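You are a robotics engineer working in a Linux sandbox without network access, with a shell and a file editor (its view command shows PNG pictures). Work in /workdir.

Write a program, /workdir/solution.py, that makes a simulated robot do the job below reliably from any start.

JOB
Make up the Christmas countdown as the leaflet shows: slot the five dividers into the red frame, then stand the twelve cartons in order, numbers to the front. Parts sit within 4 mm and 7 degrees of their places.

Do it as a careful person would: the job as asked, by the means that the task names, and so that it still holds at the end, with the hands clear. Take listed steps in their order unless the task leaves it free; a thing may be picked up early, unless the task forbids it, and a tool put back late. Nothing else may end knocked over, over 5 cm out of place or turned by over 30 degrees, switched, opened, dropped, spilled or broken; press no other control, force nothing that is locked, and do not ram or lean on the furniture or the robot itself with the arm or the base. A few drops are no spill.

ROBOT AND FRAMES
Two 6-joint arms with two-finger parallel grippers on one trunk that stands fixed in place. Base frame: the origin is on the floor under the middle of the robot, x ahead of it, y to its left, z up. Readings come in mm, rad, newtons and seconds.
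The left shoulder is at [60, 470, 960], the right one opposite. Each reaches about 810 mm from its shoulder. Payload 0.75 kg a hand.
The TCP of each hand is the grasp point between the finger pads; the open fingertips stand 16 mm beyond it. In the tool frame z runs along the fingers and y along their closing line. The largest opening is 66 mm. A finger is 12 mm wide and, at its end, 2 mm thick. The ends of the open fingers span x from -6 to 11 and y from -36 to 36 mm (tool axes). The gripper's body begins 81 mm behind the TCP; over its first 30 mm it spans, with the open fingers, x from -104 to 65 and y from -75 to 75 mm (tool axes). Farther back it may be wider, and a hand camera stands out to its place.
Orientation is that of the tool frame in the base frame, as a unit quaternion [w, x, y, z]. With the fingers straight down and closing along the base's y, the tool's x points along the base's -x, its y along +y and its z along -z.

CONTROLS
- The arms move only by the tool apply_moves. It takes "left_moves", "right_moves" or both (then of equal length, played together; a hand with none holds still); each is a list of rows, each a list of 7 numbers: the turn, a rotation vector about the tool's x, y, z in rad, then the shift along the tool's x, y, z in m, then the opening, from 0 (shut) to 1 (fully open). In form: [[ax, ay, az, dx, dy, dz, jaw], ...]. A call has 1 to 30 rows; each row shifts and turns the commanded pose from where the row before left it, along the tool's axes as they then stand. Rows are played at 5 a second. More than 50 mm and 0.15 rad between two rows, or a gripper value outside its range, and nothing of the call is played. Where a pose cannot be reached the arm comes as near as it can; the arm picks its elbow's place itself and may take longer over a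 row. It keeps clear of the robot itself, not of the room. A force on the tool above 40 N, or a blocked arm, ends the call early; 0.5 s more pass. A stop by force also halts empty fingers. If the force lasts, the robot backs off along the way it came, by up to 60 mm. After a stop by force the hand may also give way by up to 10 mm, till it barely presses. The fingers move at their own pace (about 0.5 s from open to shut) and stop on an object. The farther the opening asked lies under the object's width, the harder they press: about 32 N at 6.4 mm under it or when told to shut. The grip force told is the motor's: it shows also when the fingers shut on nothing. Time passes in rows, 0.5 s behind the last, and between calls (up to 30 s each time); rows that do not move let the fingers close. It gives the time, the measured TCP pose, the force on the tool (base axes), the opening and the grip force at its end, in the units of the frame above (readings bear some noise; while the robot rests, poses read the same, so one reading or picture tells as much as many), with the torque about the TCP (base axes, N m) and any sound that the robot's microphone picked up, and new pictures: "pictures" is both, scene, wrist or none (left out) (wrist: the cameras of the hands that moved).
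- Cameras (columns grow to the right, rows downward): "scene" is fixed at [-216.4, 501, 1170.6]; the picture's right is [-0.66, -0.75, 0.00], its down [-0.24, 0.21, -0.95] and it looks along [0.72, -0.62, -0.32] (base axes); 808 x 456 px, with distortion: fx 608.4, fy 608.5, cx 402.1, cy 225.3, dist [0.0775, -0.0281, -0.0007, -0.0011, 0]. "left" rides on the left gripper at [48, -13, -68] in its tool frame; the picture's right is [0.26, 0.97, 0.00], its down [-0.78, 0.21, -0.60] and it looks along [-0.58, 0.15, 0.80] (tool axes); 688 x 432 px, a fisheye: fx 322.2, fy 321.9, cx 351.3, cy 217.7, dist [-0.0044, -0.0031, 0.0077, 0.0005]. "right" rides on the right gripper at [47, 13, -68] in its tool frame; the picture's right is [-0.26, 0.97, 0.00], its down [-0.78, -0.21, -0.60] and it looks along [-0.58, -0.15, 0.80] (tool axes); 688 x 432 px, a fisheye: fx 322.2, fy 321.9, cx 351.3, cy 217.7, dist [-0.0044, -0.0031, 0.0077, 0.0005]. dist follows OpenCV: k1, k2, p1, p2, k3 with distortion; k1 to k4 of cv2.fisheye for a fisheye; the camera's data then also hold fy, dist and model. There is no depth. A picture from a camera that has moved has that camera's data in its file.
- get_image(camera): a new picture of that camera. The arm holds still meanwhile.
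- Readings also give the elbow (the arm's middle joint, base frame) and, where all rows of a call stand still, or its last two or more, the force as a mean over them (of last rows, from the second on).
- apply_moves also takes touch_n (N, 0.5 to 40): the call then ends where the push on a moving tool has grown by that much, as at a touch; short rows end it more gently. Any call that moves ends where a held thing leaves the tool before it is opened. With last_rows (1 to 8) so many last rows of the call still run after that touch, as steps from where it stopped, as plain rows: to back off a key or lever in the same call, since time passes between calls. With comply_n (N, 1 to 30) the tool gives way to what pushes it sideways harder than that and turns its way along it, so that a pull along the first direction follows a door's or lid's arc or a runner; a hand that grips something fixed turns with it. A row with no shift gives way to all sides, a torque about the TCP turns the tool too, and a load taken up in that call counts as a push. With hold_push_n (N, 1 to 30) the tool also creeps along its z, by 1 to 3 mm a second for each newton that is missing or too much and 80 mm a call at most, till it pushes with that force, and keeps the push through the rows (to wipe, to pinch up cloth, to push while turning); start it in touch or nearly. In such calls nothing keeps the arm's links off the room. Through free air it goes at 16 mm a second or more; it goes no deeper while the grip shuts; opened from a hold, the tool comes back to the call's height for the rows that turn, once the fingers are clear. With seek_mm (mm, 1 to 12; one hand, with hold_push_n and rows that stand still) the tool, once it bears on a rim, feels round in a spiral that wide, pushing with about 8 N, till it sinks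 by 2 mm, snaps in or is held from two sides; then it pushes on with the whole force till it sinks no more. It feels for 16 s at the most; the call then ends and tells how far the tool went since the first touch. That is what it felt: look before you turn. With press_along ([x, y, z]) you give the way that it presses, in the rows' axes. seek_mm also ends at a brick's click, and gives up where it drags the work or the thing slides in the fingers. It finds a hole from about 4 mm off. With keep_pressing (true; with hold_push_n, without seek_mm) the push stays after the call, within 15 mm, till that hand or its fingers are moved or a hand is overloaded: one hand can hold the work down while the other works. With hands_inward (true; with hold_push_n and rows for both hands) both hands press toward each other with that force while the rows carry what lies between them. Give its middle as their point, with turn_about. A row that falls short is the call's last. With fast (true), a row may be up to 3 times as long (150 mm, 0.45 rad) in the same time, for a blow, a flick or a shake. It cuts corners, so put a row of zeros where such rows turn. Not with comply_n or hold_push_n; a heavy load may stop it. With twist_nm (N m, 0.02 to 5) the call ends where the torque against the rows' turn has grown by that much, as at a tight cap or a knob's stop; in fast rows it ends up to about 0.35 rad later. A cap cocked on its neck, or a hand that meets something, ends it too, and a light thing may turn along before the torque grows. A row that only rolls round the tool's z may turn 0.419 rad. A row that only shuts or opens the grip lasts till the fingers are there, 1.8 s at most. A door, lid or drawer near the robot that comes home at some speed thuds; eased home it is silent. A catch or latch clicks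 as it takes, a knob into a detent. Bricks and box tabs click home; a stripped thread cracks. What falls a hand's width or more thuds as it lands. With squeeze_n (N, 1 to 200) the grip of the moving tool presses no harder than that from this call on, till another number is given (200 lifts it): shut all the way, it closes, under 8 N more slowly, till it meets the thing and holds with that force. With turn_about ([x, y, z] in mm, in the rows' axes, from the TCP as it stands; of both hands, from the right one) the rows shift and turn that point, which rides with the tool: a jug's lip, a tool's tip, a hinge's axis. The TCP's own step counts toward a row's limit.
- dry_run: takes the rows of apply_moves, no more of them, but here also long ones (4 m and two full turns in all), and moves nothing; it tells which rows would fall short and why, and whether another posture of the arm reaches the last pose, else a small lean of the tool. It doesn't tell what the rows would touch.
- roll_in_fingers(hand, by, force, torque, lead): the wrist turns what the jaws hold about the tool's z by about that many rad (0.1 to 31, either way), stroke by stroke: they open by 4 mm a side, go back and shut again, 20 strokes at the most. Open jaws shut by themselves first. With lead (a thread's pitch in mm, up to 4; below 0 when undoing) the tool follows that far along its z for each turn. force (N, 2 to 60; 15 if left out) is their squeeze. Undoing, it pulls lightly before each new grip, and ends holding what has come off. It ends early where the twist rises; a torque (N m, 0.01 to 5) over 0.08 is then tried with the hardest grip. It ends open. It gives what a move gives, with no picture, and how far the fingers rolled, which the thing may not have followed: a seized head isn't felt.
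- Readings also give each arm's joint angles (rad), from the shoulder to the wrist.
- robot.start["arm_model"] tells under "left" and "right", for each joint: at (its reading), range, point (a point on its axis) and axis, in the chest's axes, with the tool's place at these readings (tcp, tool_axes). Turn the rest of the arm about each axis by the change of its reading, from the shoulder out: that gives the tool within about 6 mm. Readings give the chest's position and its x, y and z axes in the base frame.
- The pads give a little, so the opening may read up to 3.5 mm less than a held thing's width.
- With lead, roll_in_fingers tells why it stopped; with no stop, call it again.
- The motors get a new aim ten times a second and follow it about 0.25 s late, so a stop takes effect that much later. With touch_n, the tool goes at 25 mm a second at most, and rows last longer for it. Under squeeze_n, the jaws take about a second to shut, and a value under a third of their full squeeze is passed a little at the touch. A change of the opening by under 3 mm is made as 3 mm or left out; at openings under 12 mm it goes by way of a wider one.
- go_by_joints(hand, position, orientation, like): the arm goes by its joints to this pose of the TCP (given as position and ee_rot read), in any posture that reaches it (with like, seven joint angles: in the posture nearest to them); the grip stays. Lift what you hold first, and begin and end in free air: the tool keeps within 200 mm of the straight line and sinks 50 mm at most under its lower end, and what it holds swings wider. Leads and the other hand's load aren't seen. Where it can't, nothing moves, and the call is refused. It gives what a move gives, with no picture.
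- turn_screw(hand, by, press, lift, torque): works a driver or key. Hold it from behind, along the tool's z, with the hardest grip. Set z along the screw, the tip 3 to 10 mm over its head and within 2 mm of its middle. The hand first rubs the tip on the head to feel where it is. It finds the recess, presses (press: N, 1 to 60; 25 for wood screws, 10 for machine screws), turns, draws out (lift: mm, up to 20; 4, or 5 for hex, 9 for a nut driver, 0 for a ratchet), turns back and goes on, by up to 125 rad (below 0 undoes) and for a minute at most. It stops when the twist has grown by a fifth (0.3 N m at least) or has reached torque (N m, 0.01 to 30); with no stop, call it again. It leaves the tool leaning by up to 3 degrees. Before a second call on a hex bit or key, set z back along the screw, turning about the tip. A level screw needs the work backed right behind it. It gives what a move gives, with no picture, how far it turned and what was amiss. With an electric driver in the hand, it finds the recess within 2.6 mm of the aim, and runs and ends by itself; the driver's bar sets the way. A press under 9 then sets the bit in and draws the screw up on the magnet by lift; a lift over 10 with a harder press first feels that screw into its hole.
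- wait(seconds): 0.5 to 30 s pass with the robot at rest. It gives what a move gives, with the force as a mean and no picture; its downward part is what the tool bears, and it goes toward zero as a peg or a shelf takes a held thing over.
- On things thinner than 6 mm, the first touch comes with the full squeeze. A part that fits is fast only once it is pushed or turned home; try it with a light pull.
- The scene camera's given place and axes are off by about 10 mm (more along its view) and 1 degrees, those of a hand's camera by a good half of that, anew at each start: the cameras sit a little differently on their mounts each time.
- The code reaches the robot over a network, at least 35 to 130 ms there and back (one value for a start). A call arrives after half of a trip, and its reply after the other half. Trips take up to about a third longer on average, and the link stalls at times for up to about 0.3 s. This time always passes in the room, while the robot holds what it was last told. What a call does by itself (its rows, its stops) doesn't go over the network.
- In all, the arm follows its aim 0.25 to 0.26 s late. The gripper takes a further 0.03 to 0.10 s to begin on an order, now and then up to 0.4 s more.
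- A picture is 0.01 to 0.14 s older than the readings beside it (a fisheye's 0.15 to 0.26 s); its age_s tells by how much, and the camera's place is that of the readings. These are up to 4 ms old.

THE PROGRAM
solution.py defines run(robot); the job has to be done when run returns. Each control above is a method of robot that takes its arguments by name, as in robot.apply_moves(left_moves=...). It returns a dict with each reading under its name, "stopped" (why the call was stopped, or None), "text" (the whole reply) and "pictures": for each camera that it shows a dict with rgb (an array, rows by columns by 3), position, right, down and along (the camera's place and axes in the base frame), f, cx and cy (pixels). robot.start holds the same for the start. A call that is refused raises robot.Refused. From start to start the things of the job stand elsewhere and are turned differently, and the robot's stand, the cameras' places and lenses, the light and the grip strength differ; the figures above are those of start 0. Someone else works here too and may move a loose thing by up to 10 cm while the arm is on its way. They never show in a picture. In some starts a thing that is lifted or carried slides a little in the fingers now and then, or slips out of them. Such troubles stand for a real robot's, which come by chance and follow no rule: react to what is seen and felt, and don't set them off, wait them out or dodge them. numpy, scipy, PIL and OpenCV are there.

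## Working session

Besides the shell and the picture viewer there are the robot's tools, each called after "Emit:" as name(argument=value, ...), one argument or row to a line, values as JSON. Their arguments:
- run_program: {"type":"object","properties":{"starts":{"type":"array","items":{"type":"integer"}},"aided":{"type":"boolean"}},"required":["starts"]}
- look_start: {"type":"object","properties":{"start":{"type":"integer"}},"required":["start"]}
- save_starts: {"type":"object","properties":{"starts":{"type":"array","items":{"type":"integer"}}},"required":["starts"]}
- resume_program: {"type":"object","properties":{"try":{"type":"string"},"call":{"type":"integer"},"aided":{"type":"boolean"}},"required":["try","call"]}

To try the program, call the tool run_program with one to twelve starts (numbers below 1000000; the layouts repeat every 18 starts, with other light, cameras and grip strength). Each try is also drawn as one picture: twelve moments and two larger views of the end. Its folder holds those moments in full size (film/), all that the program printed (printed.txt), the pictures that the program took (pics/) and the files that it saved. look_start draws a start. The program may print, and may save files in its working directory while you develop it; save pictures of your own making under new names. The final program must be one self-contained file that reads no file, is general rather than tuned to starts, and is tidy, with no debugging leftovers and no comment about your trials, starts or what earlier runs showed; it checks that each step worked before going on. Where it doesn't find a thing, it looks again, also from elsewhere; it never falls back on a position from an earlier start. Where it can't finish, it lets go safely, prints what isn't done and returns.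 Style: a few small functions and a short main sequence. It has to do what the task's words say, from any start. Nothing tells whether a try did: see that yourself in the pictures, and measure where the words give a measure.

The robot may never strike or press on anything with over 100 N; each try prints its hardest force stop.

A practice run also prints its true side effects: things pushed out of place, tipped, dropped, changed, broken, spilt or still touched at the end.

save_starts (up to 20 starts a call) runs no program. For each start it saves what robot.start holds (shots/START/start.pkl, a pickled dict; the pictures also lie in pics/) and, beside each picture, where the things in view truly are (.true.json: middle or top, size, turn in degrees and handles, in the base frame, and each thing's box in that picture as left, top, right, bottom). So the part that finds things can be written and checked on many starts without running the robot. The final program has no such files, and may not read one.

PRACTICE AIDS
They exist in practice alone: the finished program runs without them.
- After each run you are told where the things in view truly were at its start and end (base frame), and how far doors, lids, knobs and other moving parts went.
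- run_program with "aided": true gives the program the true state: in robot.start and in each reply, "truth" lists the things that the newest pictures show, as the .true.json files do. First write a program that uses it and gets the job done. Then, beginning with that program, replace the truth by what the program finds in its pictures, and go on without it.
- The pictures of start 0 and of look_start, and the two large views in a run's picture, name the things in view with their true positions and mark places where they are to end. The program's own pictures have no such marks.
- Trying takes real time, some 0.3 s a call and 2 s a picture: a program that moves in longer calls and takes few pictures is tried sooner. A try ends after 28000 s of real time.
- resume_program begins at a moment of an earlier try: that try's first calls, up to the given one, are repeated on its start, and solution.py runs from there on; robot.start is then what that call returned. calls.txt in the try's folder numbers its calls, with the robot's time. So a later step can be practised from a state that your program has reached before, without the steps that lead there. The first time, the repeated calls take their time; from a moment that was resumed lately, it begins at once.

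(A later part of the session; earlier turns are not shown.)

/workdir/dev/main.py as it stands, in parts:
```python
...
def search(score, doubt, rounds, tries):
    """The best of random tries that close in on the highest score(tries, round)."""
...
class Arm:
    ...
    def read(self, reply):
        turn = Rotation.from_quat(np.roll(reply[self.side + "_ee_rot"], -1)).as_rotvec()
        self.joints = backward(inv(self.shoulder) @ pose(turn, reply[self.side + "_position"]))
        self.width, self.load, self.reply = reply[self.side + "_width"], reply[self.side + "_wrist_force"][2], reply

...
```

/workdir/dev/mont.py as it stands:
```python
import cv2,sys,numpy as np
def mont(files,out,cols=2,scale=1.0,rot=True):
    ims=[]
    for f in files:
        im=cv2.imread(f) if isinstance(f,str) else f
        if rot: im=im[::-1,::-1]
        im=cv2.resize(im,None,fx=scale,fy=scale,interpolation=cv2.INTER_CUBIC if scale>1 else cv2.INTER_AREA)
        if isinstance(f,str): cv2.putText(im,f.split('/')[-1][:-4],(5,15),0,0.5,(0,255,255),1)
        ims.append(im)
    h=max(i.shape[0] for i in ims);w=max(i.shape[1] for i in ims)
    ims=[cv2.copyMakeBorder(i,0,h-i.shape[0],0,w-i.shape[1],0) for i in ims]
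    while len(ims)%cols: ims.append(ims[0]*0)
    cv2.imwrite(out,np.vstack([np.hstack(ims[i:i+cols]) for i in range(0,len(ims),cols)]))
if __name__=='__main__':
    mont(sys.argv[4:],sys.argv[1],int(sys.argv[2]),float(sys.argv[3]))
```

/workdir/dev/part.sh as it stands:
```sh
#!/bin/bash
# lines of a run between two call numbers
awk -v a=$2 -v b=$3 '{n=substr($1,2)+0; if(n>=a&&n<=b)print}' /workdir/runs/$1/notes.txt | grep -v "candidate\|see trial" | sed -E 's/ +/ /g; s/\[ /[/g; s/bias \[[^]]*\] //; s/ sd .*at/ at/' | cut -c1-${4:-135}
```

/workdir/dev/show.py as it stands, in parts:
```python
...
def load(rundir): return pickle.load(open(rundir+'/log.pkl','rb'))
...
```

```bash
cd /workdir/dev && bash part.sh 027_start511 285 392 170
```

```text
[288 485] frame left 1 0.71 [0.04 -0.02 0.02] [0.02 -0.05 0.18] at [0.13 -38.87 -1.5 ]
[288 485] see carton 1 (red) 0.57 [-0.41 0.06 -0.12] [-0.55 0.55 -0.97]
[288 485] see carton 1 (red) 0.57 [-0.44 0.09 -0.15] [-0.56 0.45 -1.09]
[288 485] RESULT carton 1 (red) True 0.57 0.57 [-0.5 0.6 -1. ] [-0.4 0.1 -0.1] frame [0.1 -38.9 -1.5]
[288 485] plan carton 2 (cream) left lean 25 along 0 cost 1 (0 + 1) direct 1 to [42. 21. 3.] twist 0
[290 489] frame left 1 0.62 [0.04 0.02 -0.01] [0.11 -0.02 0.32] at [0.14 -38.86 -1.46]
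[290 489] see carton 2 (cream) 0.67 [-0.03 -0.05 0.02] [-0.41 -0.47 -0.26]
[292 492] ease 61.3 [-1.8 1.1 -2.9 0.3] fz 3.4 elbow 1.36
[293 493] ease 55.3 [1.3 0.6 -2. 0.5] fz 3.4 elbow 1.36
[294 494] ease 49.3 [-0.2 -0.1 -2.4 0.2] fz 3.3 elbow 1.36
[295 496] pinched 1.9 lean 24.7 along -0.1 height 47.6 lateral 0.3
[298 501] in hand 0.69 [0.1 0.1 0.1 -0.1 0.2 -0.1] 0.69 [0.1 0.1 0.1 -0.1 0.2 -0.2] shift 0.0
[298 501] frame left 1 0.62 [0.11 -0.08 0.07] [-0.15 0.06 -0.18] at [0.14 -38.9 -1.4 ]
[300 504] ease 40.0 [-0.5 0.7 -0.4 0.3] fz 3.1 elbow 0.82
[301 504] in hand 0.61 [0.2 0.1 0.1 -0.1 0.3 -0.1] 0.62 [0.2 0.1 0.1 -0.1 0.3 -0.1] shift 0.0
[301 504] frame left 1 0.72 [0.01 0.04 -0.02] [0.21 0.17 0.21] at [0.17 -38.82 -1.42]
[302 506] ease 36.0 [0.5 -0.5 0.9 -0. ] fz 4.0 elbow 0.82
[303 507] ease 33.5 [-0.1 -0.1 0.1 0.2] fz 3.6 elbow 0.83
[304 508] ease 28.3 [0.1 -0.3 0.5 -0.1] fz 4.3 elbow 0.83
[305 509] ease 25.6 [0.3 -0.4 1.2 0. ] fz 3.4 elbow 0.83
[306 510] ease 23.1 [0. -1.6 0.4 -0.1] fz 3.8 elbow 0.84
[307 512] ease 20.3 [-1.1 -1.1 0.6 -0.2] fz 4.5 elbow 0.86
[308 513] ease 17.6 [-1. -1.2 0.5 -0.2] fz 3.7 elbow 0.86
[309 514] in hand 0.57 [0.1 -0. 0.2 -0.1 0.2 -0.1] 0.58 [0. -0. 0.2 -0.1 0.2 -0.1] shift 0.0
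[309 514] frame left 1 0.73 [-0.02 0.05 -0.02] [-0.03 0. -0.31] at [0.15 -38.9 -1.37]
[309 514] down dip 0.0 end 6.0 foot 6.7 [-1.03 0.26 3.72] [-0.38 -0.46 -0.09]
[313 519] frame left 1 0.68 [0.08 -0.02 -0.01] [-0.1 -0.15 0.19] at [0.1 -38.92 -1.55]
[313 519] see carton 2 (cream) 0.66 [0.11 -0.06 -1.37] [-0.75 -0.8 -0.27]
[313 519] see carton 2 (cream) 0.66 [-0.06 -0.02 -1.41] [-0.76 -1.07 -0.47]
[313 519] RESULT carton 2 (cream) True 0.66 0.66 [-0.7 -0.8 -0.3] [0.1 -0.1 -1.4] frame [0.1 -38.9 -1.5]
[313 519] plan carton 3 (green) right lean 15 along 0 cost 18 (0 + 0) direct 185 to [-111.36 -108.26 0. ] twist 180
[316 532] frame right 1 0.69 [0.02 0.01 -0.01] [0.03 0.14 0.64] at [0.12 -38.86 -1.51]
[316 532] see carton 3 (green) 0.59 [-0.17 0.23 -0.2 ] [1.6 0.33 0.13]
[318 535] ease 60.9 [1.3 0.4 1.3 0.2] fz 2.3 elbow 0.97
[319 536] ease 54.9 [3.4 1.8 2.7 0.2] fz 3.3 elbow 0.97
[320 537] ease 48.9 [0.9 1.4 2.6 0.1] fz 4.1 elbow 0.99
[321 538] ease 48.9 [-1.4 -0.1 -0.8 0.1] fz 2.1 elbow 0.99
[322 539] STOPPED stopped in row 1 (right hand): the force on the tool passed its limit at 40 N (the readings are from after the stop); the commanded pose is now the meas
[322 539] TROUBLE stopped in row 1 (right hand): the force on the tool passed its limit at 40 N (the readings are from after the stop); the commanded pose is now the meas
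[327 548] frame right 1 0.69 [0.02 0.02 -0.01] [0.46 -0.17 -0.06] at [0.11 -38.85 -1.63]
[329 552] frame right 1 0.57 [0.04 -0.01 -0.02] [-0.11 0. 0.2 ] at [0.12 -38.77 -1.69]
[331 556] frame right 1 0.49 [0. -0. -0.03] [0.54 -0.06 0.23] at [0.11 -38.79 -1.68]
[333 559] frame right 1 0.64 [0.02 0.02 -0. ] [0.45 -0.08 -0.09] at [0.11 -38.81 -1.73]
[335 562] frame right 1 0.63 [0.02 -0.04 -0.03] [0.05 -0.4 -0.1 ] at [0.11 -38.81 -1.8 ]
[337 567] frame right 1 0.62 [0.03 0. 0.02] [0.25 -0.03 0.11] at [0.11 -38.76 -1.81]
[339 569] frame right 1 0.55 [-0.01 -0.08 0.02] [-0.24 0.1 0.12] at [0.12 -38.74 -1.83]
[341 572] frame right 1 0.58 [0.01 -0.01 -0.02] [0.03 0.11 -0.06] at [0.12 -38.79 -1.83]
[343 576] frame right 1 0.73 [0. -0.07 0.01] [-0.15 -0.05 -0.31] at [0.12 -38.78 -1.84]
[346 586] frame left 1 0.51 [-0.04 0.01 -0.02] [-0.02 0.26 0.12] at [0.13 -38.77 -1.8 ]
[348 589] frame left 1 0.35 [0. -0.02 0.02] [-0.27 0.04 -0.11] at [0.13 -38.8 -1.8 ]
[348 589] frame left 9 0.36 [-0.01 0.05 0.09] [-0.82 0.24 -0.42] at [0.13 -38.8 -1.8 ]
[350 592] frame left 1 0.42 [-0.03 0.03 0. ] [0.05 0.13 0.13] at [0.13 -38.8 -1.78]
[352 595] frame left 1 0.43 [-0.01 -0.02 0.05] [-0.55 0.03 0.04] at [0.13 -38.82 -1.79]
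[354 600] frame left 1 0.52 [0. -0. 0.] [-0.01 0.02 0.1 ] at [0.13 -38.83 -1.73]
[356 602] frame left 1 0.48 [-0.03 0.03 -0.01] [0.08 0.15 0.1 ] at [0.14 -38.83 -1.73]
[358 606] frame left 1 0.45 [0.11 -0.03 -0. ] [-0.1 -0.24 0.08] at [0.14 -38.85 -1.71]
[360 609] frame left 1 0.59 [0.02 -0.03 0.04] [-0.25 -0.03 0.06] at [0.14 -38.83 -1.72]
[360 609] assigned carton 3 (green) (array([526.5, -147.9, 742.1]), 12.5) 0.12
[360 609] assigned carton 4 (pink) (array([604. , 298.3, 743.9]), -58.7) 0.01
[360 609] assigned carton 5 (teal) (array([614.6, -72.6, 742.6]), 9.0) 0.12
[360 609] assigned carton 6 (gold) (array([545.9, 391.8, 744.2]), -1.3) 0.03
[360 609] assigned carton 7 (white) (array([616.1, 228.1, 743.5]), 4.7) 0.01
[360 609] assigned carton 8 (blue) (array([529.4, -222. , 741.9]), -8.1) 0.13
[360 609] assigned carton 9 (orange) (array([533.8, 288.9, 743.8]), -66.2) 0.14
[360 609] assigned carton 10 (purple) (array([533.8, -53.3, 742.4]), -22.7) 0.07
[360 609] assigned carton 11 (brown) (array([615.9, 377.8, 744.1]), 8.9) 0.01
[360 609] assigned carton 12 (grey) (array([614.5, -147.4, 742.2]), -13.8) 0.05
[360 609] plan carton 3 (green) right lean 15 along 0 cost 18 (0 + 0) direct 190 to [-111.44 -108.03 0. ] twist 180
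[363 628] frame right 1 0.67 [0.02 -0.01 0. ] [-0.1 0.03 0.36] at [0.14 -38.82 -1.7 ]
[363 628] see carton 3 (green) 0.59 [-0.14 0.34 -0.44] [0.22 0.09 0.09]
[365 630] ease 60.9 [-0.3 0.1 -1.3 0.1] fz 2.7 elbow 1.01
[366 631] ease 54.9 [0.7 0.3 1. 0.3] fz 3.8 elbow 1.01
[367 632] ease 48.9 [0.4 0. 0.3 0.2] fz 3.1 elbow 1.01
[368 634] pinched 1.9 lean 14.9 along -0.0 height 49.1 lateral -0.5
[371 639] in hand 0.58 [0.1 -0. 0. 0.1 -0. -0.2] 0.57 [0.1 -0. 0.1 0.1 -0. -0.2] shift 0.1
[371 639] frame right 1 0.73 [-0. 0.01 -0.02] [0.2 0.27 -0.06] at [0.14 -38.83 -1.72]
[373 643] ease 11.0 [-0.1 0.1 0.2 0.1] fz 2.5 elbow 1.25
[374 644] in hand 0.56 [-0. 0.1 0. 0.1 0. -0.1] 0.57 [-0. 0.1 0. 0.1 0. -0.1] shift 0.0
[374 644] frame right 1 0.78 [0.02 0.03 -0. ] [-0.06 0.18 -0.14] at [0.14 -38.82 -1.73]
[375 645] ease 7.0 [-1.8 -1.5 -2.2 0.1] fz 3.5 elbow 1.25
[376 646] ease 1.0 [0.2 0.8 -0.4 0.2] fz 3.6 elbow 1.26
[377 647] in hand 0.54 [-0. 0.1 0.1 0.1 0.1 -0.1] 0.55 [-0. 0.1 0.1 0.1 0. -0.2] shift 0.1
[377 647] frame right 1 0.76 [-0. 0.02 0.05] [0.11 0.03 -0.09] at [0.14 -38.82 -1.73]
[377 647] down dip 0.0 end 1.0 foot 0.5 [0.02 -0.4 0.52] [-0.19 0.11 0.24]
[381 652] frame right 1 0.7 [0.06 0. -0. ] [0.02 0.01 0.11] at [0.14 -38.8 -1.73]
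[381 652] see carton 3 (green) 0.55 [-0.09 0.21 0.15] [-0.27 0.36 0.18]
[381 652] see carton 3 (green) 0.55 [-0.08 0.24 0.17] [-0.29 0.36 0.21]
[381 652] RESULT carton 3 (green) False 0.55 0.55 [-0.3 0.4 0.2] [-0.1 0.2 0.2] frame [0.1 -38.8 -1.7]
[381 652] plan carton 3 (green) left lean 35 along 0 cost 3 (1 + 2) direct 3 to [42. -21. 3.] twist 0
[384 665] frame left 1 0.66 [0.04 -0.04 0.04] [0.06 0.17 0.32] at [0.14 -38.8 -1.73]
[384 665] see carton 3 (green) 0.08 [0.08 -0.14 -0.17] [-6.21 -1.86 0.12]
[384 665] see carton 3 (green) 0.08 [-0.07 -0.02 5.32] [7.28 -23.68 -0.15]
[384 665] TROUBLE carton 3 (green) is not where it was
[389 672] frame left 1 0.53 [0.02 -0.01 -0.02] [-0.39 -0.05 0.2 ] at [0.14 -38.8 -1.72]
[391 676] frame left 1 0.55 [0.01 0.03 -0. ] [0.01 -0.17 0.22] at [0.14 -38.8 -1.7 ]
```

```bash
cd /workdir/dev && python - <<'E'
import pickle
L=pickle.load(open('../runs/027_start511/log.pkl','rb'))['log']
for i in range(318,327):
    n,k,r=L[i]
    print(i,n,{a:(b if a!='right_moves' else [[round(x,4) for x in row] for row in b][:4]) for a,b in k.items()})
    print('   ',r['right_position'],r['right_wrist_force'],r['right_moment'],r['right_width'],r['right_grasp_force'],r['stopped'])
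    if i==322: print(r['text'])
E
```

```text
318 apply_moves {'right_moves': [[0.0001, 0.0001, 0.0003, 0.0009, 0.0, 0.0029, 0.3333], [0.0001, 0.0001, 0.0003, 0.0009, 0.0, 0.0029, 0.3333], [0.0, 0.0, 0.0, -0.0, 0.0, 0.0, 0.3333]]}
    [540.3, -144.2, 829.3] [-10.5, -4.7, 2.3] [-0.16, 0.16, 0.12] 22.0 0.2 None
319 apply_moves {'right_moves': [[-0.0017, 0.0003, 0.0007, 0.0009, 0.0004, 0.003, 0.3333], [-0.0017, 0.0003, 0.0008, 0.0009, 0.0005, 0.003, 0.3333], [0.0, 0.0, 0.0, 0.0, 0.0, 0.0, 0.3333]]}
    [542.3, -142.9, 824.7] [-0.5, -0.5, 3.3] [-0.19, 0.17, 0.08] 22.0 0.0 None
320 apply_moves {'right_moves': [[-0.006, 0.0014, 0.0019, 0.0014, 0.0012, 0.0033, 0.3333], [-0.006, 0.0014, 0.0019, 0.0014, 0.0012, 0.0033, 0.3333], [0.0, 0.0, 0.0, -0.0, 0.0, 0.0, 0.3333]]}
    [539.9, -143.3, 818.6] [1.8, 0.5, 4.1] [-0.19, 0.14, 0.07] 22.0 0.1 None
321 apply_moves {'right_moves': [[-0.0046, 0.0019, 0.0013, 0.0011, 0.0007, 0.0008, 0.3333], [0.0, 0.0, 0.0, 0.0, 0.0, -0.0, 0.3333]]}
    [537.8, -144.6, 815.2] [-8.9, -3.9, 2.1] [0.16, -0.14, -0.06] 22.0 0.0 None
322 apply_moves {'right_moves': [[0.0, 0.0, 0.0, 0.0, 0.0, -0.0, 0.0], [0.0, 0.0, 0.0, 0.0, 0.0, -0.0, 0.0], [0.0, 0.0, 0.0, 0.0, 0.0, -0.0, 0.0]]}
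    [537.0, -145.4, 813.9] [0.5, -0.1, 0.2] [-0.13, 0.22, 0.1] 3.0 0.4 stopped in row 1 (right hand): the force on the tool passed its limit at 40 N (the readings are from after the stop); the commanded pose is now the measured one
time: 539.4
left_position: [296.7, 472.3, 1029.3]
left_ee_rot: [0.002, -0.003, 1.0, 0.001]
left_wrist_force: [3.9, 0.3, 2.3]
left_mean force: [4.28, 0.38, 0.27]
left_moment: [-0.07, 0.3, -0.02]
left_width: 66.1
left_grasp_force: 0.1
left_joint angles: [-0.009, -0.401, 0.0, 2.073, -0.002, 1.466, -0.002]
left_elbow: [-2.1, 468.9, 1259.1]
right_position: [537.0, -145.4, 813.9]
right_ee_rot: [-0.093, 0.762, -0.63, -0.117]
right_wrist_force: [0.5, -0.1, 0.2]
right_mean force: [-12.46, -6.38, 2.96]
right_moment: [-0.13, 0.22, 0.1]
right_width: 3.0
right_grasp_force: 0.4
right_joint angles: [0.499, 0.904, 0.0, 0.984, 0.311, 1.182, -1.37]
right_elbow: [299.1, -339.2, 1099.0]
right joints allow a turn about the tool's z of: [4.363, -1.571]
chest position: [-0.0, 0.1, 959.9]
chest axes: [[1.0, 0.0, 0.0], [0.0, 1.0, 0.0], [0.0, 0.0, 1.0]]
stops so far: 1, the hardest at 40 N
stopped in row 1 (right hand): the force on the tool passed its limit at 40 N (the readings are from after the stop); the commanded pose is now the measured one
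323 apply_moves {'right_moves': [[0.0, 0.0, 0.0, 0.0, 0.0, 0.0, 0.2424], [0.0, 0.0, 0.0, 0.0, 0.0, 0.0, 0.2424], [0.0, 0.0, 0.0, 0.0, 0.0, 0.0, 0.2424]]}
    [537.4, -145.0, 813.8] [8.0, 4.9, 0.4] [-0.19, 0.17, 0.1] 16.0 0.0 None
324 apply_moves {'right_moves': [[0.0467, -0.0155, -0.0113, -0.0083, -0.0085, -0.0224, 0.2424], [-0.0002, -0.0003, -0.0003, -0.0011, -0.0002, -0.0031, 0.2424], [-0.0005, -0.0007, -0.0008, -0.003, -0.0004, -0.0088, 0.2424], [-0.0006, -0.0008, -0.0011, -0.0042, -0.0003, -0.0127, 0.2424]]}
    [539.4, -143.5, 888.7] [2.2, 1.5, -6.3] [0.2, -0.22, -0.06] 16.0 0.0 None
325 go_by_joints {'hand': 'right', 'position': [539.3999999999999, -143.5, 888.7000000000002], 'orientation': [-0.10501354762152099, 0.7620983170247533, -0.6280810276791933, -0.11701509592112352], 'like': [0.497, 0.817, 0.0, 0.901, 0.304, 1.326, -1.326]}
    [538.2, -144.2, 883.4] [-3.4, -1.3, 2.0] [0.1, -0.05, -0.05] 16.0 0.0 None
326 apply_moves {'right_moves': [[0.0416, -0.0079, -0.0093, -0.0073, -0.0048, -0.0174, 0.2424], [0.0053, 0.0029, 0.0167, -0.0028, 0.0001, 0.0005, 0.2424], [0.016, 0.0074, 0.0489, -0.0084, 0.0006, 0.0015, 0.2424], [0.0266, 0.0083, 0.0774, -0.0135, 0.0019, 0.002, 0.2424]]}
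    [467.7, 23.9, 921.3] [4.0, 4.8, -4.2] [-0.11, 0.17, 0.0] 16.0 0.0 None
```

```bash
cd /workdir/dev && cat t76.py; python t76.py '02[2367]_*' | tail -30
```

```text
import glob,re,numpy as np,sys
for pat in sys.argv[1:]:
    R=[];missed=0
    for f in glob.glob(f'/workdir/runs/{pat}_*/notes.txt'):
        name=''
        for l in open(f):
            if m:=re.search(r'plan (\w+)',l): name=m[1]
            if 'fingers missed' in l: missed+=1; print(f,l[:100])
            if m:=re.search(r'pinched ([\d.]+) lean (-?[\d.]+) along (-?[\d.]+) height ([\d.]+)',l):
                w,lean,al,h=map(float,m.groups()); R.append((name=='carton',w,lean,h,h-5*abs(np.sin(np.radians(lean)))))
    R=np.array(R)
    for c in (1,0):
        r=R[R[:,0]==c]; print(pat,'carton' if c else 'divider',len(r),'corner height pct',np.percentile(r[:,4],[0,5,25,50,75,95,100]).round(1),'width',np.percentile(r[:,1],[0,50,100]),'missed',missed)Traceback (most recent call last):
  File "/workdir/dev/t76.py", line 13, in <module>
    r=R[R[:,0]==c]; print(pat,'carton' if c else 'divider',len(r),'corner height pct',np.percentile(r[:,4],[0,5,25,50,75,95,100]).round(1),'width',np.percentile(r[:,1],[0,50,100]),'missed',missed)
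        ~^^^^^
IndexError: too many indices for array: array is 1-dimensional, but 2 were indexed
```

```bash
cd /workdir/dev && python t76.py 022 023 026 027; python show.py 27_511 2 1.2 316 327 363 371
```

```text
022 carton 161 corner height pct [45.5 46.2 46.9 47.5 48.4 49.7 51.3] width [1.7 1.9 2.1] missed 0
022 divider 60 corner height pct [ 9.1 12.7 14.1 14.9 15.6 16.6 19.3] width [1.7 1.9 2. ] missed 0
023 carton 173 corner height pct [45.3 46.  47.1 47.7 48.5 49.9 50.7] width [1.7 1.9 2.1] missed 0
023 divider 60 corner height pct [12.9 13.3 14.6 15.3 15.7 17.  18.5] width [1.7  1.95 2.1 ] missed 0
026 carton 112 corner height pct [45.5 46.4 47.1 47.9 48.8 50.  54.3] width [1.7 1.9 2. ] missed 0
026 divider 40 corner height pct [11.2 13.7 14.4 15.1 16.  17.3 17.9] width [1.7 1.9 2. ] missed 0
027 carton 115 corner height pct [45.3 45.8 46.3 46.8 47.4 48.5 48.8] width [1.7 1.9 2.2] missed 0
027 divider 40 corner height pct [12.  12.  13.2 13.9 14.4 14.9 15.1] width [1.7  1.85 1.9 ] missed 0
```

View /workdir/dev/a.png

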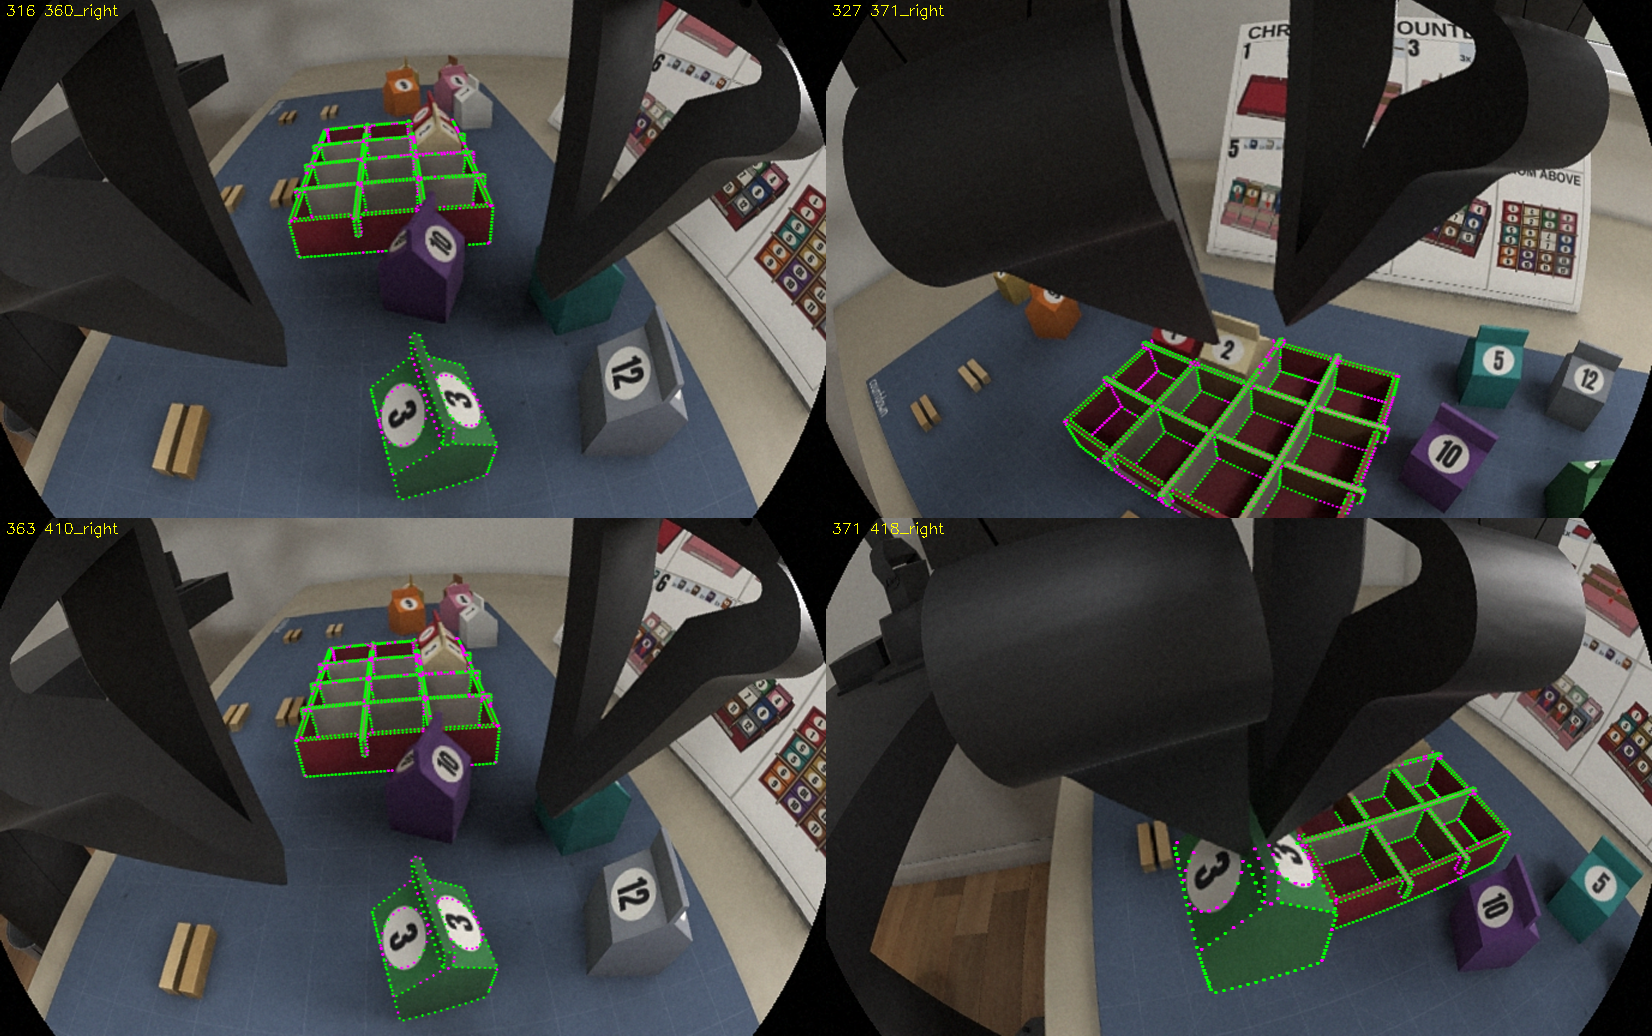

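```bash
cd /workdir/runs && grep -l STOPPED */notes.txt | while read f; do echo $f; grep -B1 STOPPED $f | cut -c1-150; done | tail -60; cd ../dev; python - <<'E'
import pickle,glob,numpy as np,re
# force readings at the end of each closing call against the pinch height
R=[]
for d in sorted(glob.glob('/workdir/runs/02[367]_*')):
    L=pickle.load(open(d+'/log.pkl','rb'))['log']
    name=''
    for l in open(d+'/notes.txt'):
        if m:=re.search(r'plan (\w+).* (left|right) ',l): name,side=m[1],m[2]
        if (m:=re.search(r'^\[(\d+) \d+\] pinched ([\d.]+) lean (-?[\d.]+) along (-?[\d.]+) height ([\d.]+) lateral (-?[\d.]+)',l)) and name=='carton':
            c=int(m[1]); w,lean,al,h,lat=map(float,m.groups()[1:])
            a,b=L[c-1][2],L[c][2]
            R.append((h-5*abs(np.sin(np.radians(lean))),b[side+'_wrist_force'][2]-a[side+'_wrist_force'][2],b[side+'_position'][2]-a[side+'_position'][2],w,np.linalg.norm(np.subtract(b[side+'_wrist_force'],a[side+'_wrist_force']))))
R=np.array(R)
for lo in np.arange(45,51,.5):
    r=R[(R[:,0]>=lo)&(R[:,0]<lo+.5)]
    if len(r): print(lo,len(r),'dfz',np.percentile(r[:,1],[0,50,100]).round(1),'dz',np.percentile(r[:,2],[0,50,100]).round(1),'w',r[:,3].mean().round(2),'df max',r[:,4].max().round(1))
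E
```

```text
009_start2/notes.txt
[261 554] down 2.9999483279900936 lowest 29.7 [ 5.37  4.57 27.09] [-0.66  0.71 -0.36]
[262 556] STOPPED time: 556.4
022_start304/notes.txt
[436 724]    ease 27.5 [-0.3  2.4  6.2  0.1] bias [ 2. 10.  0.  1.  2.  5.] fz 7.7 elbow 0.60
[437 726] STOPPED stopped in row 2 (right hand): the force on the tool passed its limit at 40 N (the readings are from after the stop); the commanded 
026_start504/notes.txt
[129 281] pinched 2.0 lean 4.4 along 21.4 height 16.2 lateral -1.0
[130 282] STOPPED stopped in row 4 (right hand): the force on the tool passed its limit at 40 N (the readings are from after the stop); the commanded 
[130 282] TROUBLE stopped in row 4 (right hand): the force on the tool passed its limit at 40 N (the readings are from after the stop); the commanded 
[131 285] STOPPED stopped in row 9 (right hand): the force on the tool passed its limit at 40 N (the readings are from after the stop); the commanded 
027_start511/notes.txt
[321 538]    ease 48.9 [-1.4 -0.1 -0.8  0.1] bias [-1.  4.  0.  0. 18.  4.] fz 2.1 elbow 0.99
[322 539] STOPPED stopped in row 1 (right hand): the force on the tool passed its limit at 40 N (the readings are from after the stop); the commanded 
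45.0 5 dfz [0.4 2.2 2.7] dz [-1.6 -0.8  0.1] w 2.0 df max 9.3
45.5 24 dfz [-1.1  1.2  3.7] dz [-2.3 -0.   0.7] w 1.88 df max 15.3
46.0 46 dfz [-2.   0.8  5.4] dz [-1.4 -0.1  5.4] w 1.86 df max 22.1
46.5 63 dfz [-2.6  0.3  3.3] dz [-2.1 -0.3  2.5] w 1.84 df max 16.7
47.0 75 dfz [-2.4  0.6  3.4] dz [-2.4 -0.3  5.5] w 1.9 df max 32.7
47.5 58 dfz [-3.1  0.7  3.1] dz [-2.  -0.4  4.6] w 1.87 df max 22.9
48.0 42 dfz [-1.9  0.2  4. ] dz [-1.7 -0.5  0.4] w 1.88 df max 21.3
48.5 41 dfz [-1.8  0.8  3.5] dz [-1.5 -0.4  2.4] w 1.88 df max 13.6
49.0 20 dfz [-1.9  0.5  1.7] dz [-0.9 -0.4  0.1] w 1.85 df max 16.5
49.5 12 dfz [-0.9 -0.   1.4] dz [-1.1 -0.5  0.2] w 1.88 df max 18.3
50.0 10 dfz [-1.1 -0.1  3. ] dz [-0.7 -0.1  0.4] w 1.86 df max 29.0
50.5 3 dfz [-0.3 -0.1  0.6] dz [-0.7 -0.3 -0.2] w 1.87 df max 5.4
```

```bash
cd /workdir/dev; python - <<'E'
import pickle,glob,numpy as np,re
for d in sorted(glob.glob('/workdir/runs/02[2367]_*')):
    L=pickle.load(open(d+'/log.pkl','rb'))['log']
    name='';prev='';lines=open(d+'/notes.txt').read().splitlines()
    for i,l in enumerate(lines):
        if m:=re.search(r'plan (\w+).* (left|right) ',l): name,side=m[1],m[2]
        if (m:=re.search(r'^\[(\d+) \d+\] pinched ([\d.]+) lean (-?[\d.]+) along (-?[\d.]+) height ([\d.]+) lateral (-?[\d.]+)',l)):
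            c=int(m[1]); w,lean,al,h,lat=map(float,m.groups()[1:])
            a,b=L[c-1][2],L[c][2]
            dp=np.subtract(b[side+'_position'],a[side+'_position']); df=np.subtract(b[side+'_wrist_force'],a[side+'_wrist_force'])
            if dp[2]>1.5 or np.linalg.norm(dp)>4:
                nxt=next(x for x in lines[i:] if 'in hand' in x)
                print(d[-12:],c,name,side,'lean',lean,'h',h,'dp',dp.round(1),'df',df.round(0),'|',re.sub(' +',' ',lines[i-1])[10:50],'|',re.sub(' +',' ',nxt)[18:60])
E
```

```text
022_start300 224 carton right lean 14.9 h 47.8 dp [ 0.8 -0.1  2.1] df [2. 1. 1.] | ease 49.8 [-1.8 -0.2 -4.6 0. ] bias [-1. | 0.66 [ 0.1 0.2 -0. -0. -0.1 0.2] 0.65 [ 0.
022_start303 426 carton right lean 34.9 h 49.6 dp [0.7 0.6 2.6] df [-6. -2.  2.] | ease 51.8 [-0.2 -0.4 -4.8 -0.1] bias [ 2 | 0.61 [ 0.2 -0.1 -0.5 -0.1 -0.3 -0. ] 0.59 
022_start306 256 carton right lean 15.2 h 47.5 dp [ 0.5 -0.4  2.3] df [-12.  -4.   2.] | ease 50.1 [ 0.7 -1.6 -5.1 -0.3] bias [-0 | 0.67 [ 0.3 0.4 -0.5 -0.2 -0.2 0.3] 0.67 [ 
022_start306 471 carton left lean 53.8 h 50.2 dp [ 0.3 -0.6  2.3] df [ 8. -2. -1.] | ease 54.1 [-0.6 -1. -5.2 0.2] bias [-5.  | 0.53 [ 0.4 -0.2 0.3 0. -1. -0.7] 0.59 [ 3.
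023_start400 419 carton left lean 35.1 h 50.2 dp [ 1.7 -1.3  2.1] df [ 4. -4.  2.] | ease 51.7 [-2.7 0.8 -3.8 -0.1] bias [ -1 | 0.50 [-0.2 -0.2 0.2 -0. -1.3 -0.1] 0.50 [-
023_start400 476 carton right lean 43.2 h 50.8 dp [0.7 1.7 2.2] df [28. 13. -0.] | ease 52.3 [-1.2 0.5 -3.8 -0. ] bias [ 6. | 0.67 [-0.4 -0.1 -0.9 -0. -3.6 0.4] 0.69 [-
023_start400 554 carton left lean 24.9 h 48.5 dp [-0.7 -0.3  2.9] df [-21.   5.   1.] | ease 52.4 [-1.7 -0.3 -5.5 0.2] bias [-6. | 0.50 [ 0.3 -0.2 0.5 0. -0.5 -0.4] 0.50 [ 0
023_start402 365 carton left lean 41.9 h 50.5 dp [ 0.7 -0.7  1.7] df [10.  0.  0.] | ease 53.3 [-0.2 0.8 -3.6 0.3] bias [-2.  | 0.63 [-0.2 -0. 0.3 0.1 0.1 0.6] 0.63 [-0.3
023_start403 639 carton left lean 15.3 h 48.5 dp [ 0.3 -0.8  2. ] df [ 3. -2.  2.] |  ease 50.8 [-0.7 0.4 -3.8 0.3] bias [-6. |  0.57 [ 0.2 -0.3 0.1 0.2 -1.2 -0.4] 0.55 [
023_start405 549 carton left lean 42.0 h 50.5 dp [ 1.2 -0.8  2.8] df [ 1. -1. -1.] | ease 52.0 [-0.9 0.4 -4.7 0.1] bias [-4.  | 0.65 [-0.3 -0.4 -0.1 -0. 0. 0.3] 0.66 [-0.
023_start409 483 carton left lean 35.0 h 48.9 dp [ 0.3 -0.2  1.6] df [-1.  1.  2.] | ease 52.6 [-0.4 -0.5 -4.6 0.3] bias [ -2 | 0.62 [-0.3 -0.3 0. -0. 0.5 -0.3] 0.62 [-0.
026_start400 434 carton left lean 51.2 h 50.3 dp [ 1.7 -1.   5.4] df [ 3. -3.  2.] | ease 52.7 [-0.9 2.3 -7.9 -0.2] bias [-1. | 0.43 [ 1.1 -0.4 0.9 -0.2 0.8 -1.6] 0.55 [ 
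026_start400 487 carton left lean 25.2 h 51.0 dp [ 1.1 -1.4  2.4] df [12. -4.  3.] | ease 50.9 [-1.4 -0.1 -2.5 -0.1] bias [-2 | 0.59 [ 0.1 -0.1 0.3 -0. -1.3 2.6] 0.60 [-0
027_start500 345 carton left lean 25.3 h 49.8 dp [ 0.8 -0.8  4.6] df [-3.  1.  1.] | ease 49.2 [-1.3 -1.1 -4.6 -0. ] bias [ - | 0.67 [ 0.1 -0.2 0.1 -0. -1. 1.6] 0.67 [ 0.
027_start504 592 carton left lean 47.7 h 50.0 dp [ 0.9 -0.8  1.6] df [ 2. -2.  0.] | ease 52.0 [-0.4 0.4 -3. -0.2] bias [ 6.  |  0.73 [-1.7 0. -0. -0.1 -0.7 -2.2] 0.75 [-
027_start506 528 carton left lean 34.9 h 49.6 dp [ 1.4 -0.1  2.5] df [-5.  0.  2.] | ease 50.5 [-0.6 -0.4 -3.5 0.2] bias [ -4 | 0.61 [ 0. 0. -0.1 -0.1 -0.3 0.7] 0.62 [-0.
027_start507 347 carton left lean 42.3 h 50.4 dp [-0.6 -2.   5.5] df [-4.  8.  2.] | ease 50.6 [-0.6 0.9 -6.2 -0.3] bias [ 1. | 0.67 [ 0.3 0. -0.1 -0.1 -0.7 1. ] 0.67 [ 0
027_start508 495 carton left lean 15.4 h 48.4 dp [1.6 0.4 3.2] df [-2. -0.  2.] | ease 48.1 [-0.8 0.6 -3.8 -0.1] bias [ 1. | 0.64 [ 0.1 -0.1 0.1 -0. -1.3 1. ] 0.64 [ 0
027_start510 291 carton left lean 25.1 h 48.6 dp [ 0.1 -0.4  2.9] df [-4.  2.  3.] | ease 49.6 [ 0.1 0.3 -4.2 0.3] bias [ 1.  | 0.68 [-0. 0.1 0.1 -0. 0.3 0.2] 0.68 [-0. 0
027_start510 399 carton right lean 42.3 h 49.5 dp [-0.2  1.5  2.4] df [8. 3. 2.] | ease 51.0 [ 0.3 -0.1 -4.1 0.2] bias [ 1. | 0.28 [-0.1 0.4 -0.3 -0.3 -0.8 1.3] 0.70 [-
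027_start511 641 carton left lean 14.5 h 47.4 dp [0.8 0.  2.3] df [ 8. -3.  3.] |  ease 48.0 [-0.5 0.6 -3.8 -0. ] bias [ 2 |  0.59 [-0. -0. 0.2 -0.1 0.3 0.6] 0.61 [-0.
```

```bash
cd /workdir/dev; for p in "507 347" "500 345" "510 291" "511 641" "506 528" "508 495"; do set -- $p; echo "== $p"; awk -v a=$(($2-11)) -v b=$2 '{n=substr($1,2)+0; if(n>=a&&n<=b)print}' ../runs/027_start$1/notes.txt | grep -E "ease|pinched" | sed -E 's/ +/ /g'; done
```

```text
== 507 347
[339 575] ease 62.6 [-2.2 1. -3.4 -0.2] bias [ 2. 3. 0. 1. -3. 2.] fz 4.2 elbow 0.89
[340 576] ease 56.6 [ 0.4 0.5 -1.7 -0.2] bias [ 3. 3. 0. 2. -11. 2.] fz 3.4 elbow 0.89
[341 578] ease 50.6 [ 0.4 0.3 -3.4 -0.3] bias [ 3. 3. 0. 2. -12. 2.] fz 2.9 elbow 0.88
[342 579] ease 50.6 [ 0.6 -0.1 -3.2 -0.4] bias [ 2. 2. 0. 1. -9. 2.] fz 1.8 elbow 0.88
[343 580] ease 50.6 [ 0.6 0. -3.3 -0.4] bias [ 2. -0. 0. 1. -6. 1.] fz 1.6 elbow 0.88
[344 581] ease 50.6 [ 0.3 0.7 -4.6 -0.2] bias [ 1. -2. 0. 1. -3. 1.] fz -0.6 elbow 0.88
[345 582] ease 50.6 [ 0.3 0.7 -4.6 -0.3] bias [ 1. -5. 0. 1. -3. 1.] fz -1.9 elbow 0.88
[346 582] ease 50.6 [-0.6 0.9 -6.2 -0.3] bias [ 1. -7. 0. 0. -3. 0.] fz -3.2 elbow 0.89
[347 584] pinched 1.7 lean 42.3 along -0.5 height 50.4 lateral -1.5
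== 500 345
[337 566] ease 61.2 [ 0.1 0.3 -0.7 -0.1] bias [-2. 0. 0. -2. -1. -1.] fz 3.4 elbow 0.75
[338 568] ease 55.2 [-1.4 0.5 -2.5 -0. ] bias [-2. 0. 0. -2. -1. -1.] fz 4.2 elbow 0.77
[339 569] ease 49.2 [-2. 0.4 -4.8 -0.1] bias [-3. -0. 0. -2. -5. -0.] fz 3.4 elbow 0.76
[340 570] ease 49.2 [ 0.3 -0.1 -5.3 0.1] bias [-3. -4. 0. -2. -9. 2.] fz 1.6 elbow 0.76
[341 571] ease 49.2 [ 0.1 -0.1 -5.5 0.1] bias [-2. -7. 0. -2. -6. 1.] fz -0.8 elbow 0.76
[342 572] ease 49.2 [-1. -0. -5.7 -0.1] bias [ -2. -11. 0. -3. -3. -0.] fz -1.4 elbow 0.76
[343 573] ease 49.2 [-1. -1.1 -4.8 -0. ] bias [ -2. -16. 0. -3. -2. -0.] fz -1.7 elbow 0.77
[344 574] ease 49.2 [-1.3 -1.1 -4.6 -0. ] bias [ -0. -19. 0. -2. -2. 1.] fz -2.6 elbow 0.76
[345 575] pinched 1.9 lean 25.3 along -2.1 height 49.8 lateral -0.2
== 510 291
[283 485] ease 61.6 [-0.2 -0.4 -1.7 -0.2] bias [-1. -0. 0. -0. -3. 1.] fz 4.7 elbow 1.35
[284 486] ease 55.6 [-0.4 -0.4 -2. -0. ] bias [-1. -0. 0. -0. -3. 1.] fz 3.8 elbow 1.35
[285 487] ease 49.6 [-1. 0.4 -3.7 0. ] bias [-0. -0. 0. 0. -4. 1.] fz 3.4 elbow 1.37
[286 488] ease 49.6 [-1.1 0.4 -3.8 0. ] bias [ 0. -2. 0. 0. -5. 2.] fz 2.1 elbow 1.36
[287 489] ease 49.6 [-1.1 0.3 -3.8 0.1] bias [ 0. -5. 0. 0. -7. 3.] fz 1.9 elbow 1.37
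[288 490] ease 49.6 [ 0.3 0.2 -4.1 0.3] bias [ 0. -7. 0. 0. -8. 4.] fz 0.7 elbow 1.37
[289 491] ease 49.6 [ 0.2 0.3 -4.1 0.3] bias [ 1. -10. 0. -0. -6. 3.] fz 0.2 elbow 1.37
[290 492] ease 49.6 [ 0.1 0.3 -4.2 0.3] bias [ 1. -13. 0. -0. -4. 3.] fz -1.0 elbow 1.37
[291 494] pinched 1.7 lean 25.1 along -0.2 height 48.6 lateral 0.2
== 511 641
[633 1082] ease 60.0 [-1.4 -1.1 -2.8 -0.1] bias [2. 0. 0. 2. 2. 1.] fz 1.9 elbow 1.09
[634 1083] ease 54.0 [-1.1 -0.8 -1.5 -0.1] bias [ 3. -1. 0. 3. -0. 2.] fz 3.4 elbow 1.09
[635 1084] ease 48.0 [-0.6 0.7 -3.3 -0.1] bias [ 4. -2. 0. 4. -2. 3.] fz 2.6 elbow 1.10
[636 1085] ease 48.0 [-0.7 0.8 -3.8 -0. ] bias [ 4. -3. 0. 3. -3. 3.] fz 2.3 elbow 1.10
[637 1086] ease 48.0 [-0.8 0.8 -3.8 -0. ] bias [ 3. -6. 0. 3. -4. 3.] fz 1.0 elbow 1.10
[638 1087] ease 48.0 [-0.1 0.5 -4.1 -0. ] bias [ 3. -9. 0. 2. -6. 3.] fz -0.3 elbow 1.10
[639 1088] ease 48.0 [-0.1 0.5 -4.1 -0. ] bias [ 2. -11. 0. 2. -4. 2.] fz -0.4 elbow 1.10
[640 1089] ease 48.0 [-0.5 0.6 -3.8 -0. ] bias [ 2. -14. 0. 1. -2. 2.] fz -1.5 elbow 1.10
[641 1090] pinched 1.9 lean 14.5 along 0.6 height 47.4 lateral -0.4
== 506 528
[520 914] ease 62.5 [ 0.2 0.8 -1.6 0.3] bias [-4. 0. 0. -3. -2. -1.] fz 3.3 elbow 1.62
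[521 915] ease 56.5 [-0.7 -0.3 -0.1 0.4] bias [-5. 1. 0. -4. -4. -1.] fz 5.2 elbow 1.62
[522 917] ease 50.5 [-1.5 -0. -2.7 0.3] bias [-5. 0. 0. -4. -6. 0.] fz 4.5 elbow 1.62
[523 918] ease 50.5 [-1. -0.2 -2.9 0.2] bias [ -6. -1. 0. -4. -10. 3.] fz 2.6 elbow 1.62
[524 919] ease 50.5 [-0.6 -0.8 -3.1 0.3] bias [ -6. -2. 0. -4. -13. 4.] fz 3.0 elbow 1.62
[525 920] ease 50.5 [-0.8 -0.4 -3.4 0.2] bias [ -5. -3. 0. -3. -13. 5.] fz 1.6 elbow 1.62
[526 921] ease 50.5 [-0.8 -0.5 -3.4 0.2] bias [ -5. -5. 0. -3. -14. 6.] fz 1.7 elbow 1.62
[527 922] ease 50.5 [-0.6 -0.4 -3.5 0.2] bias [ -4. -7. 0. -3. -14. 7.] fz 0.0 elbow 1.63
[528 923] pinched 1.8 lean 34.9 along -0.7 height 49.6 lateral 0.8
== 508 495
[487 824] ease 60.1 [-0.6 0. -2.8 0.1] bias [ 0. -0. 0. 3. -3. 3.] fz 4.0 elbow 1.66
[488 825] ease 54.1 [-0.8 -0.1 -2.1 0.1] bias [ 0. -1. 0. 3. -4. 3.] fz 4.2 elbow 1.67
[489 826] ease 48.1 [ 0.4 0. -2.9 0. ] bias [ 0. -1. 0. 3. -7. 3.] fz 2.6 elbow 1.67
[490 827] ease 48.1 [-0. 0. -3.4 0. ] bias [ 0. -2. 0. 3. -6. 3.] fz 2.3 elbow 1.67
[491 828] ease 48.1 [-1.1 0. -3.8 -0.1] bias [ 0. -5. 0. 3. -4. 4.] fz 0.3 elbow 1.67
[492 829] ease 48.1 [-1.7 0.2 -3.8 -0.1] bias [ 1. -7. 0. 4. -6. 4.] fz -0.2 elbow 1.67
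[493 830] ease 48.1 [-1. 0.3 -3.8 -0.1] bias [ 1. -9. 0. 4. -9. 4.] fz -0.6 elbow 1.67
[494 831] ease 48.1 [-0.8 0.6 -3.8 -0.1] bias [ 1. -12. 0. 4. -11. 4.] fz -1.1 elbow 1.67
[495 832] pinched 1.9 lean 15.4 along -0.9 height 48.4 lateral 1.0
```

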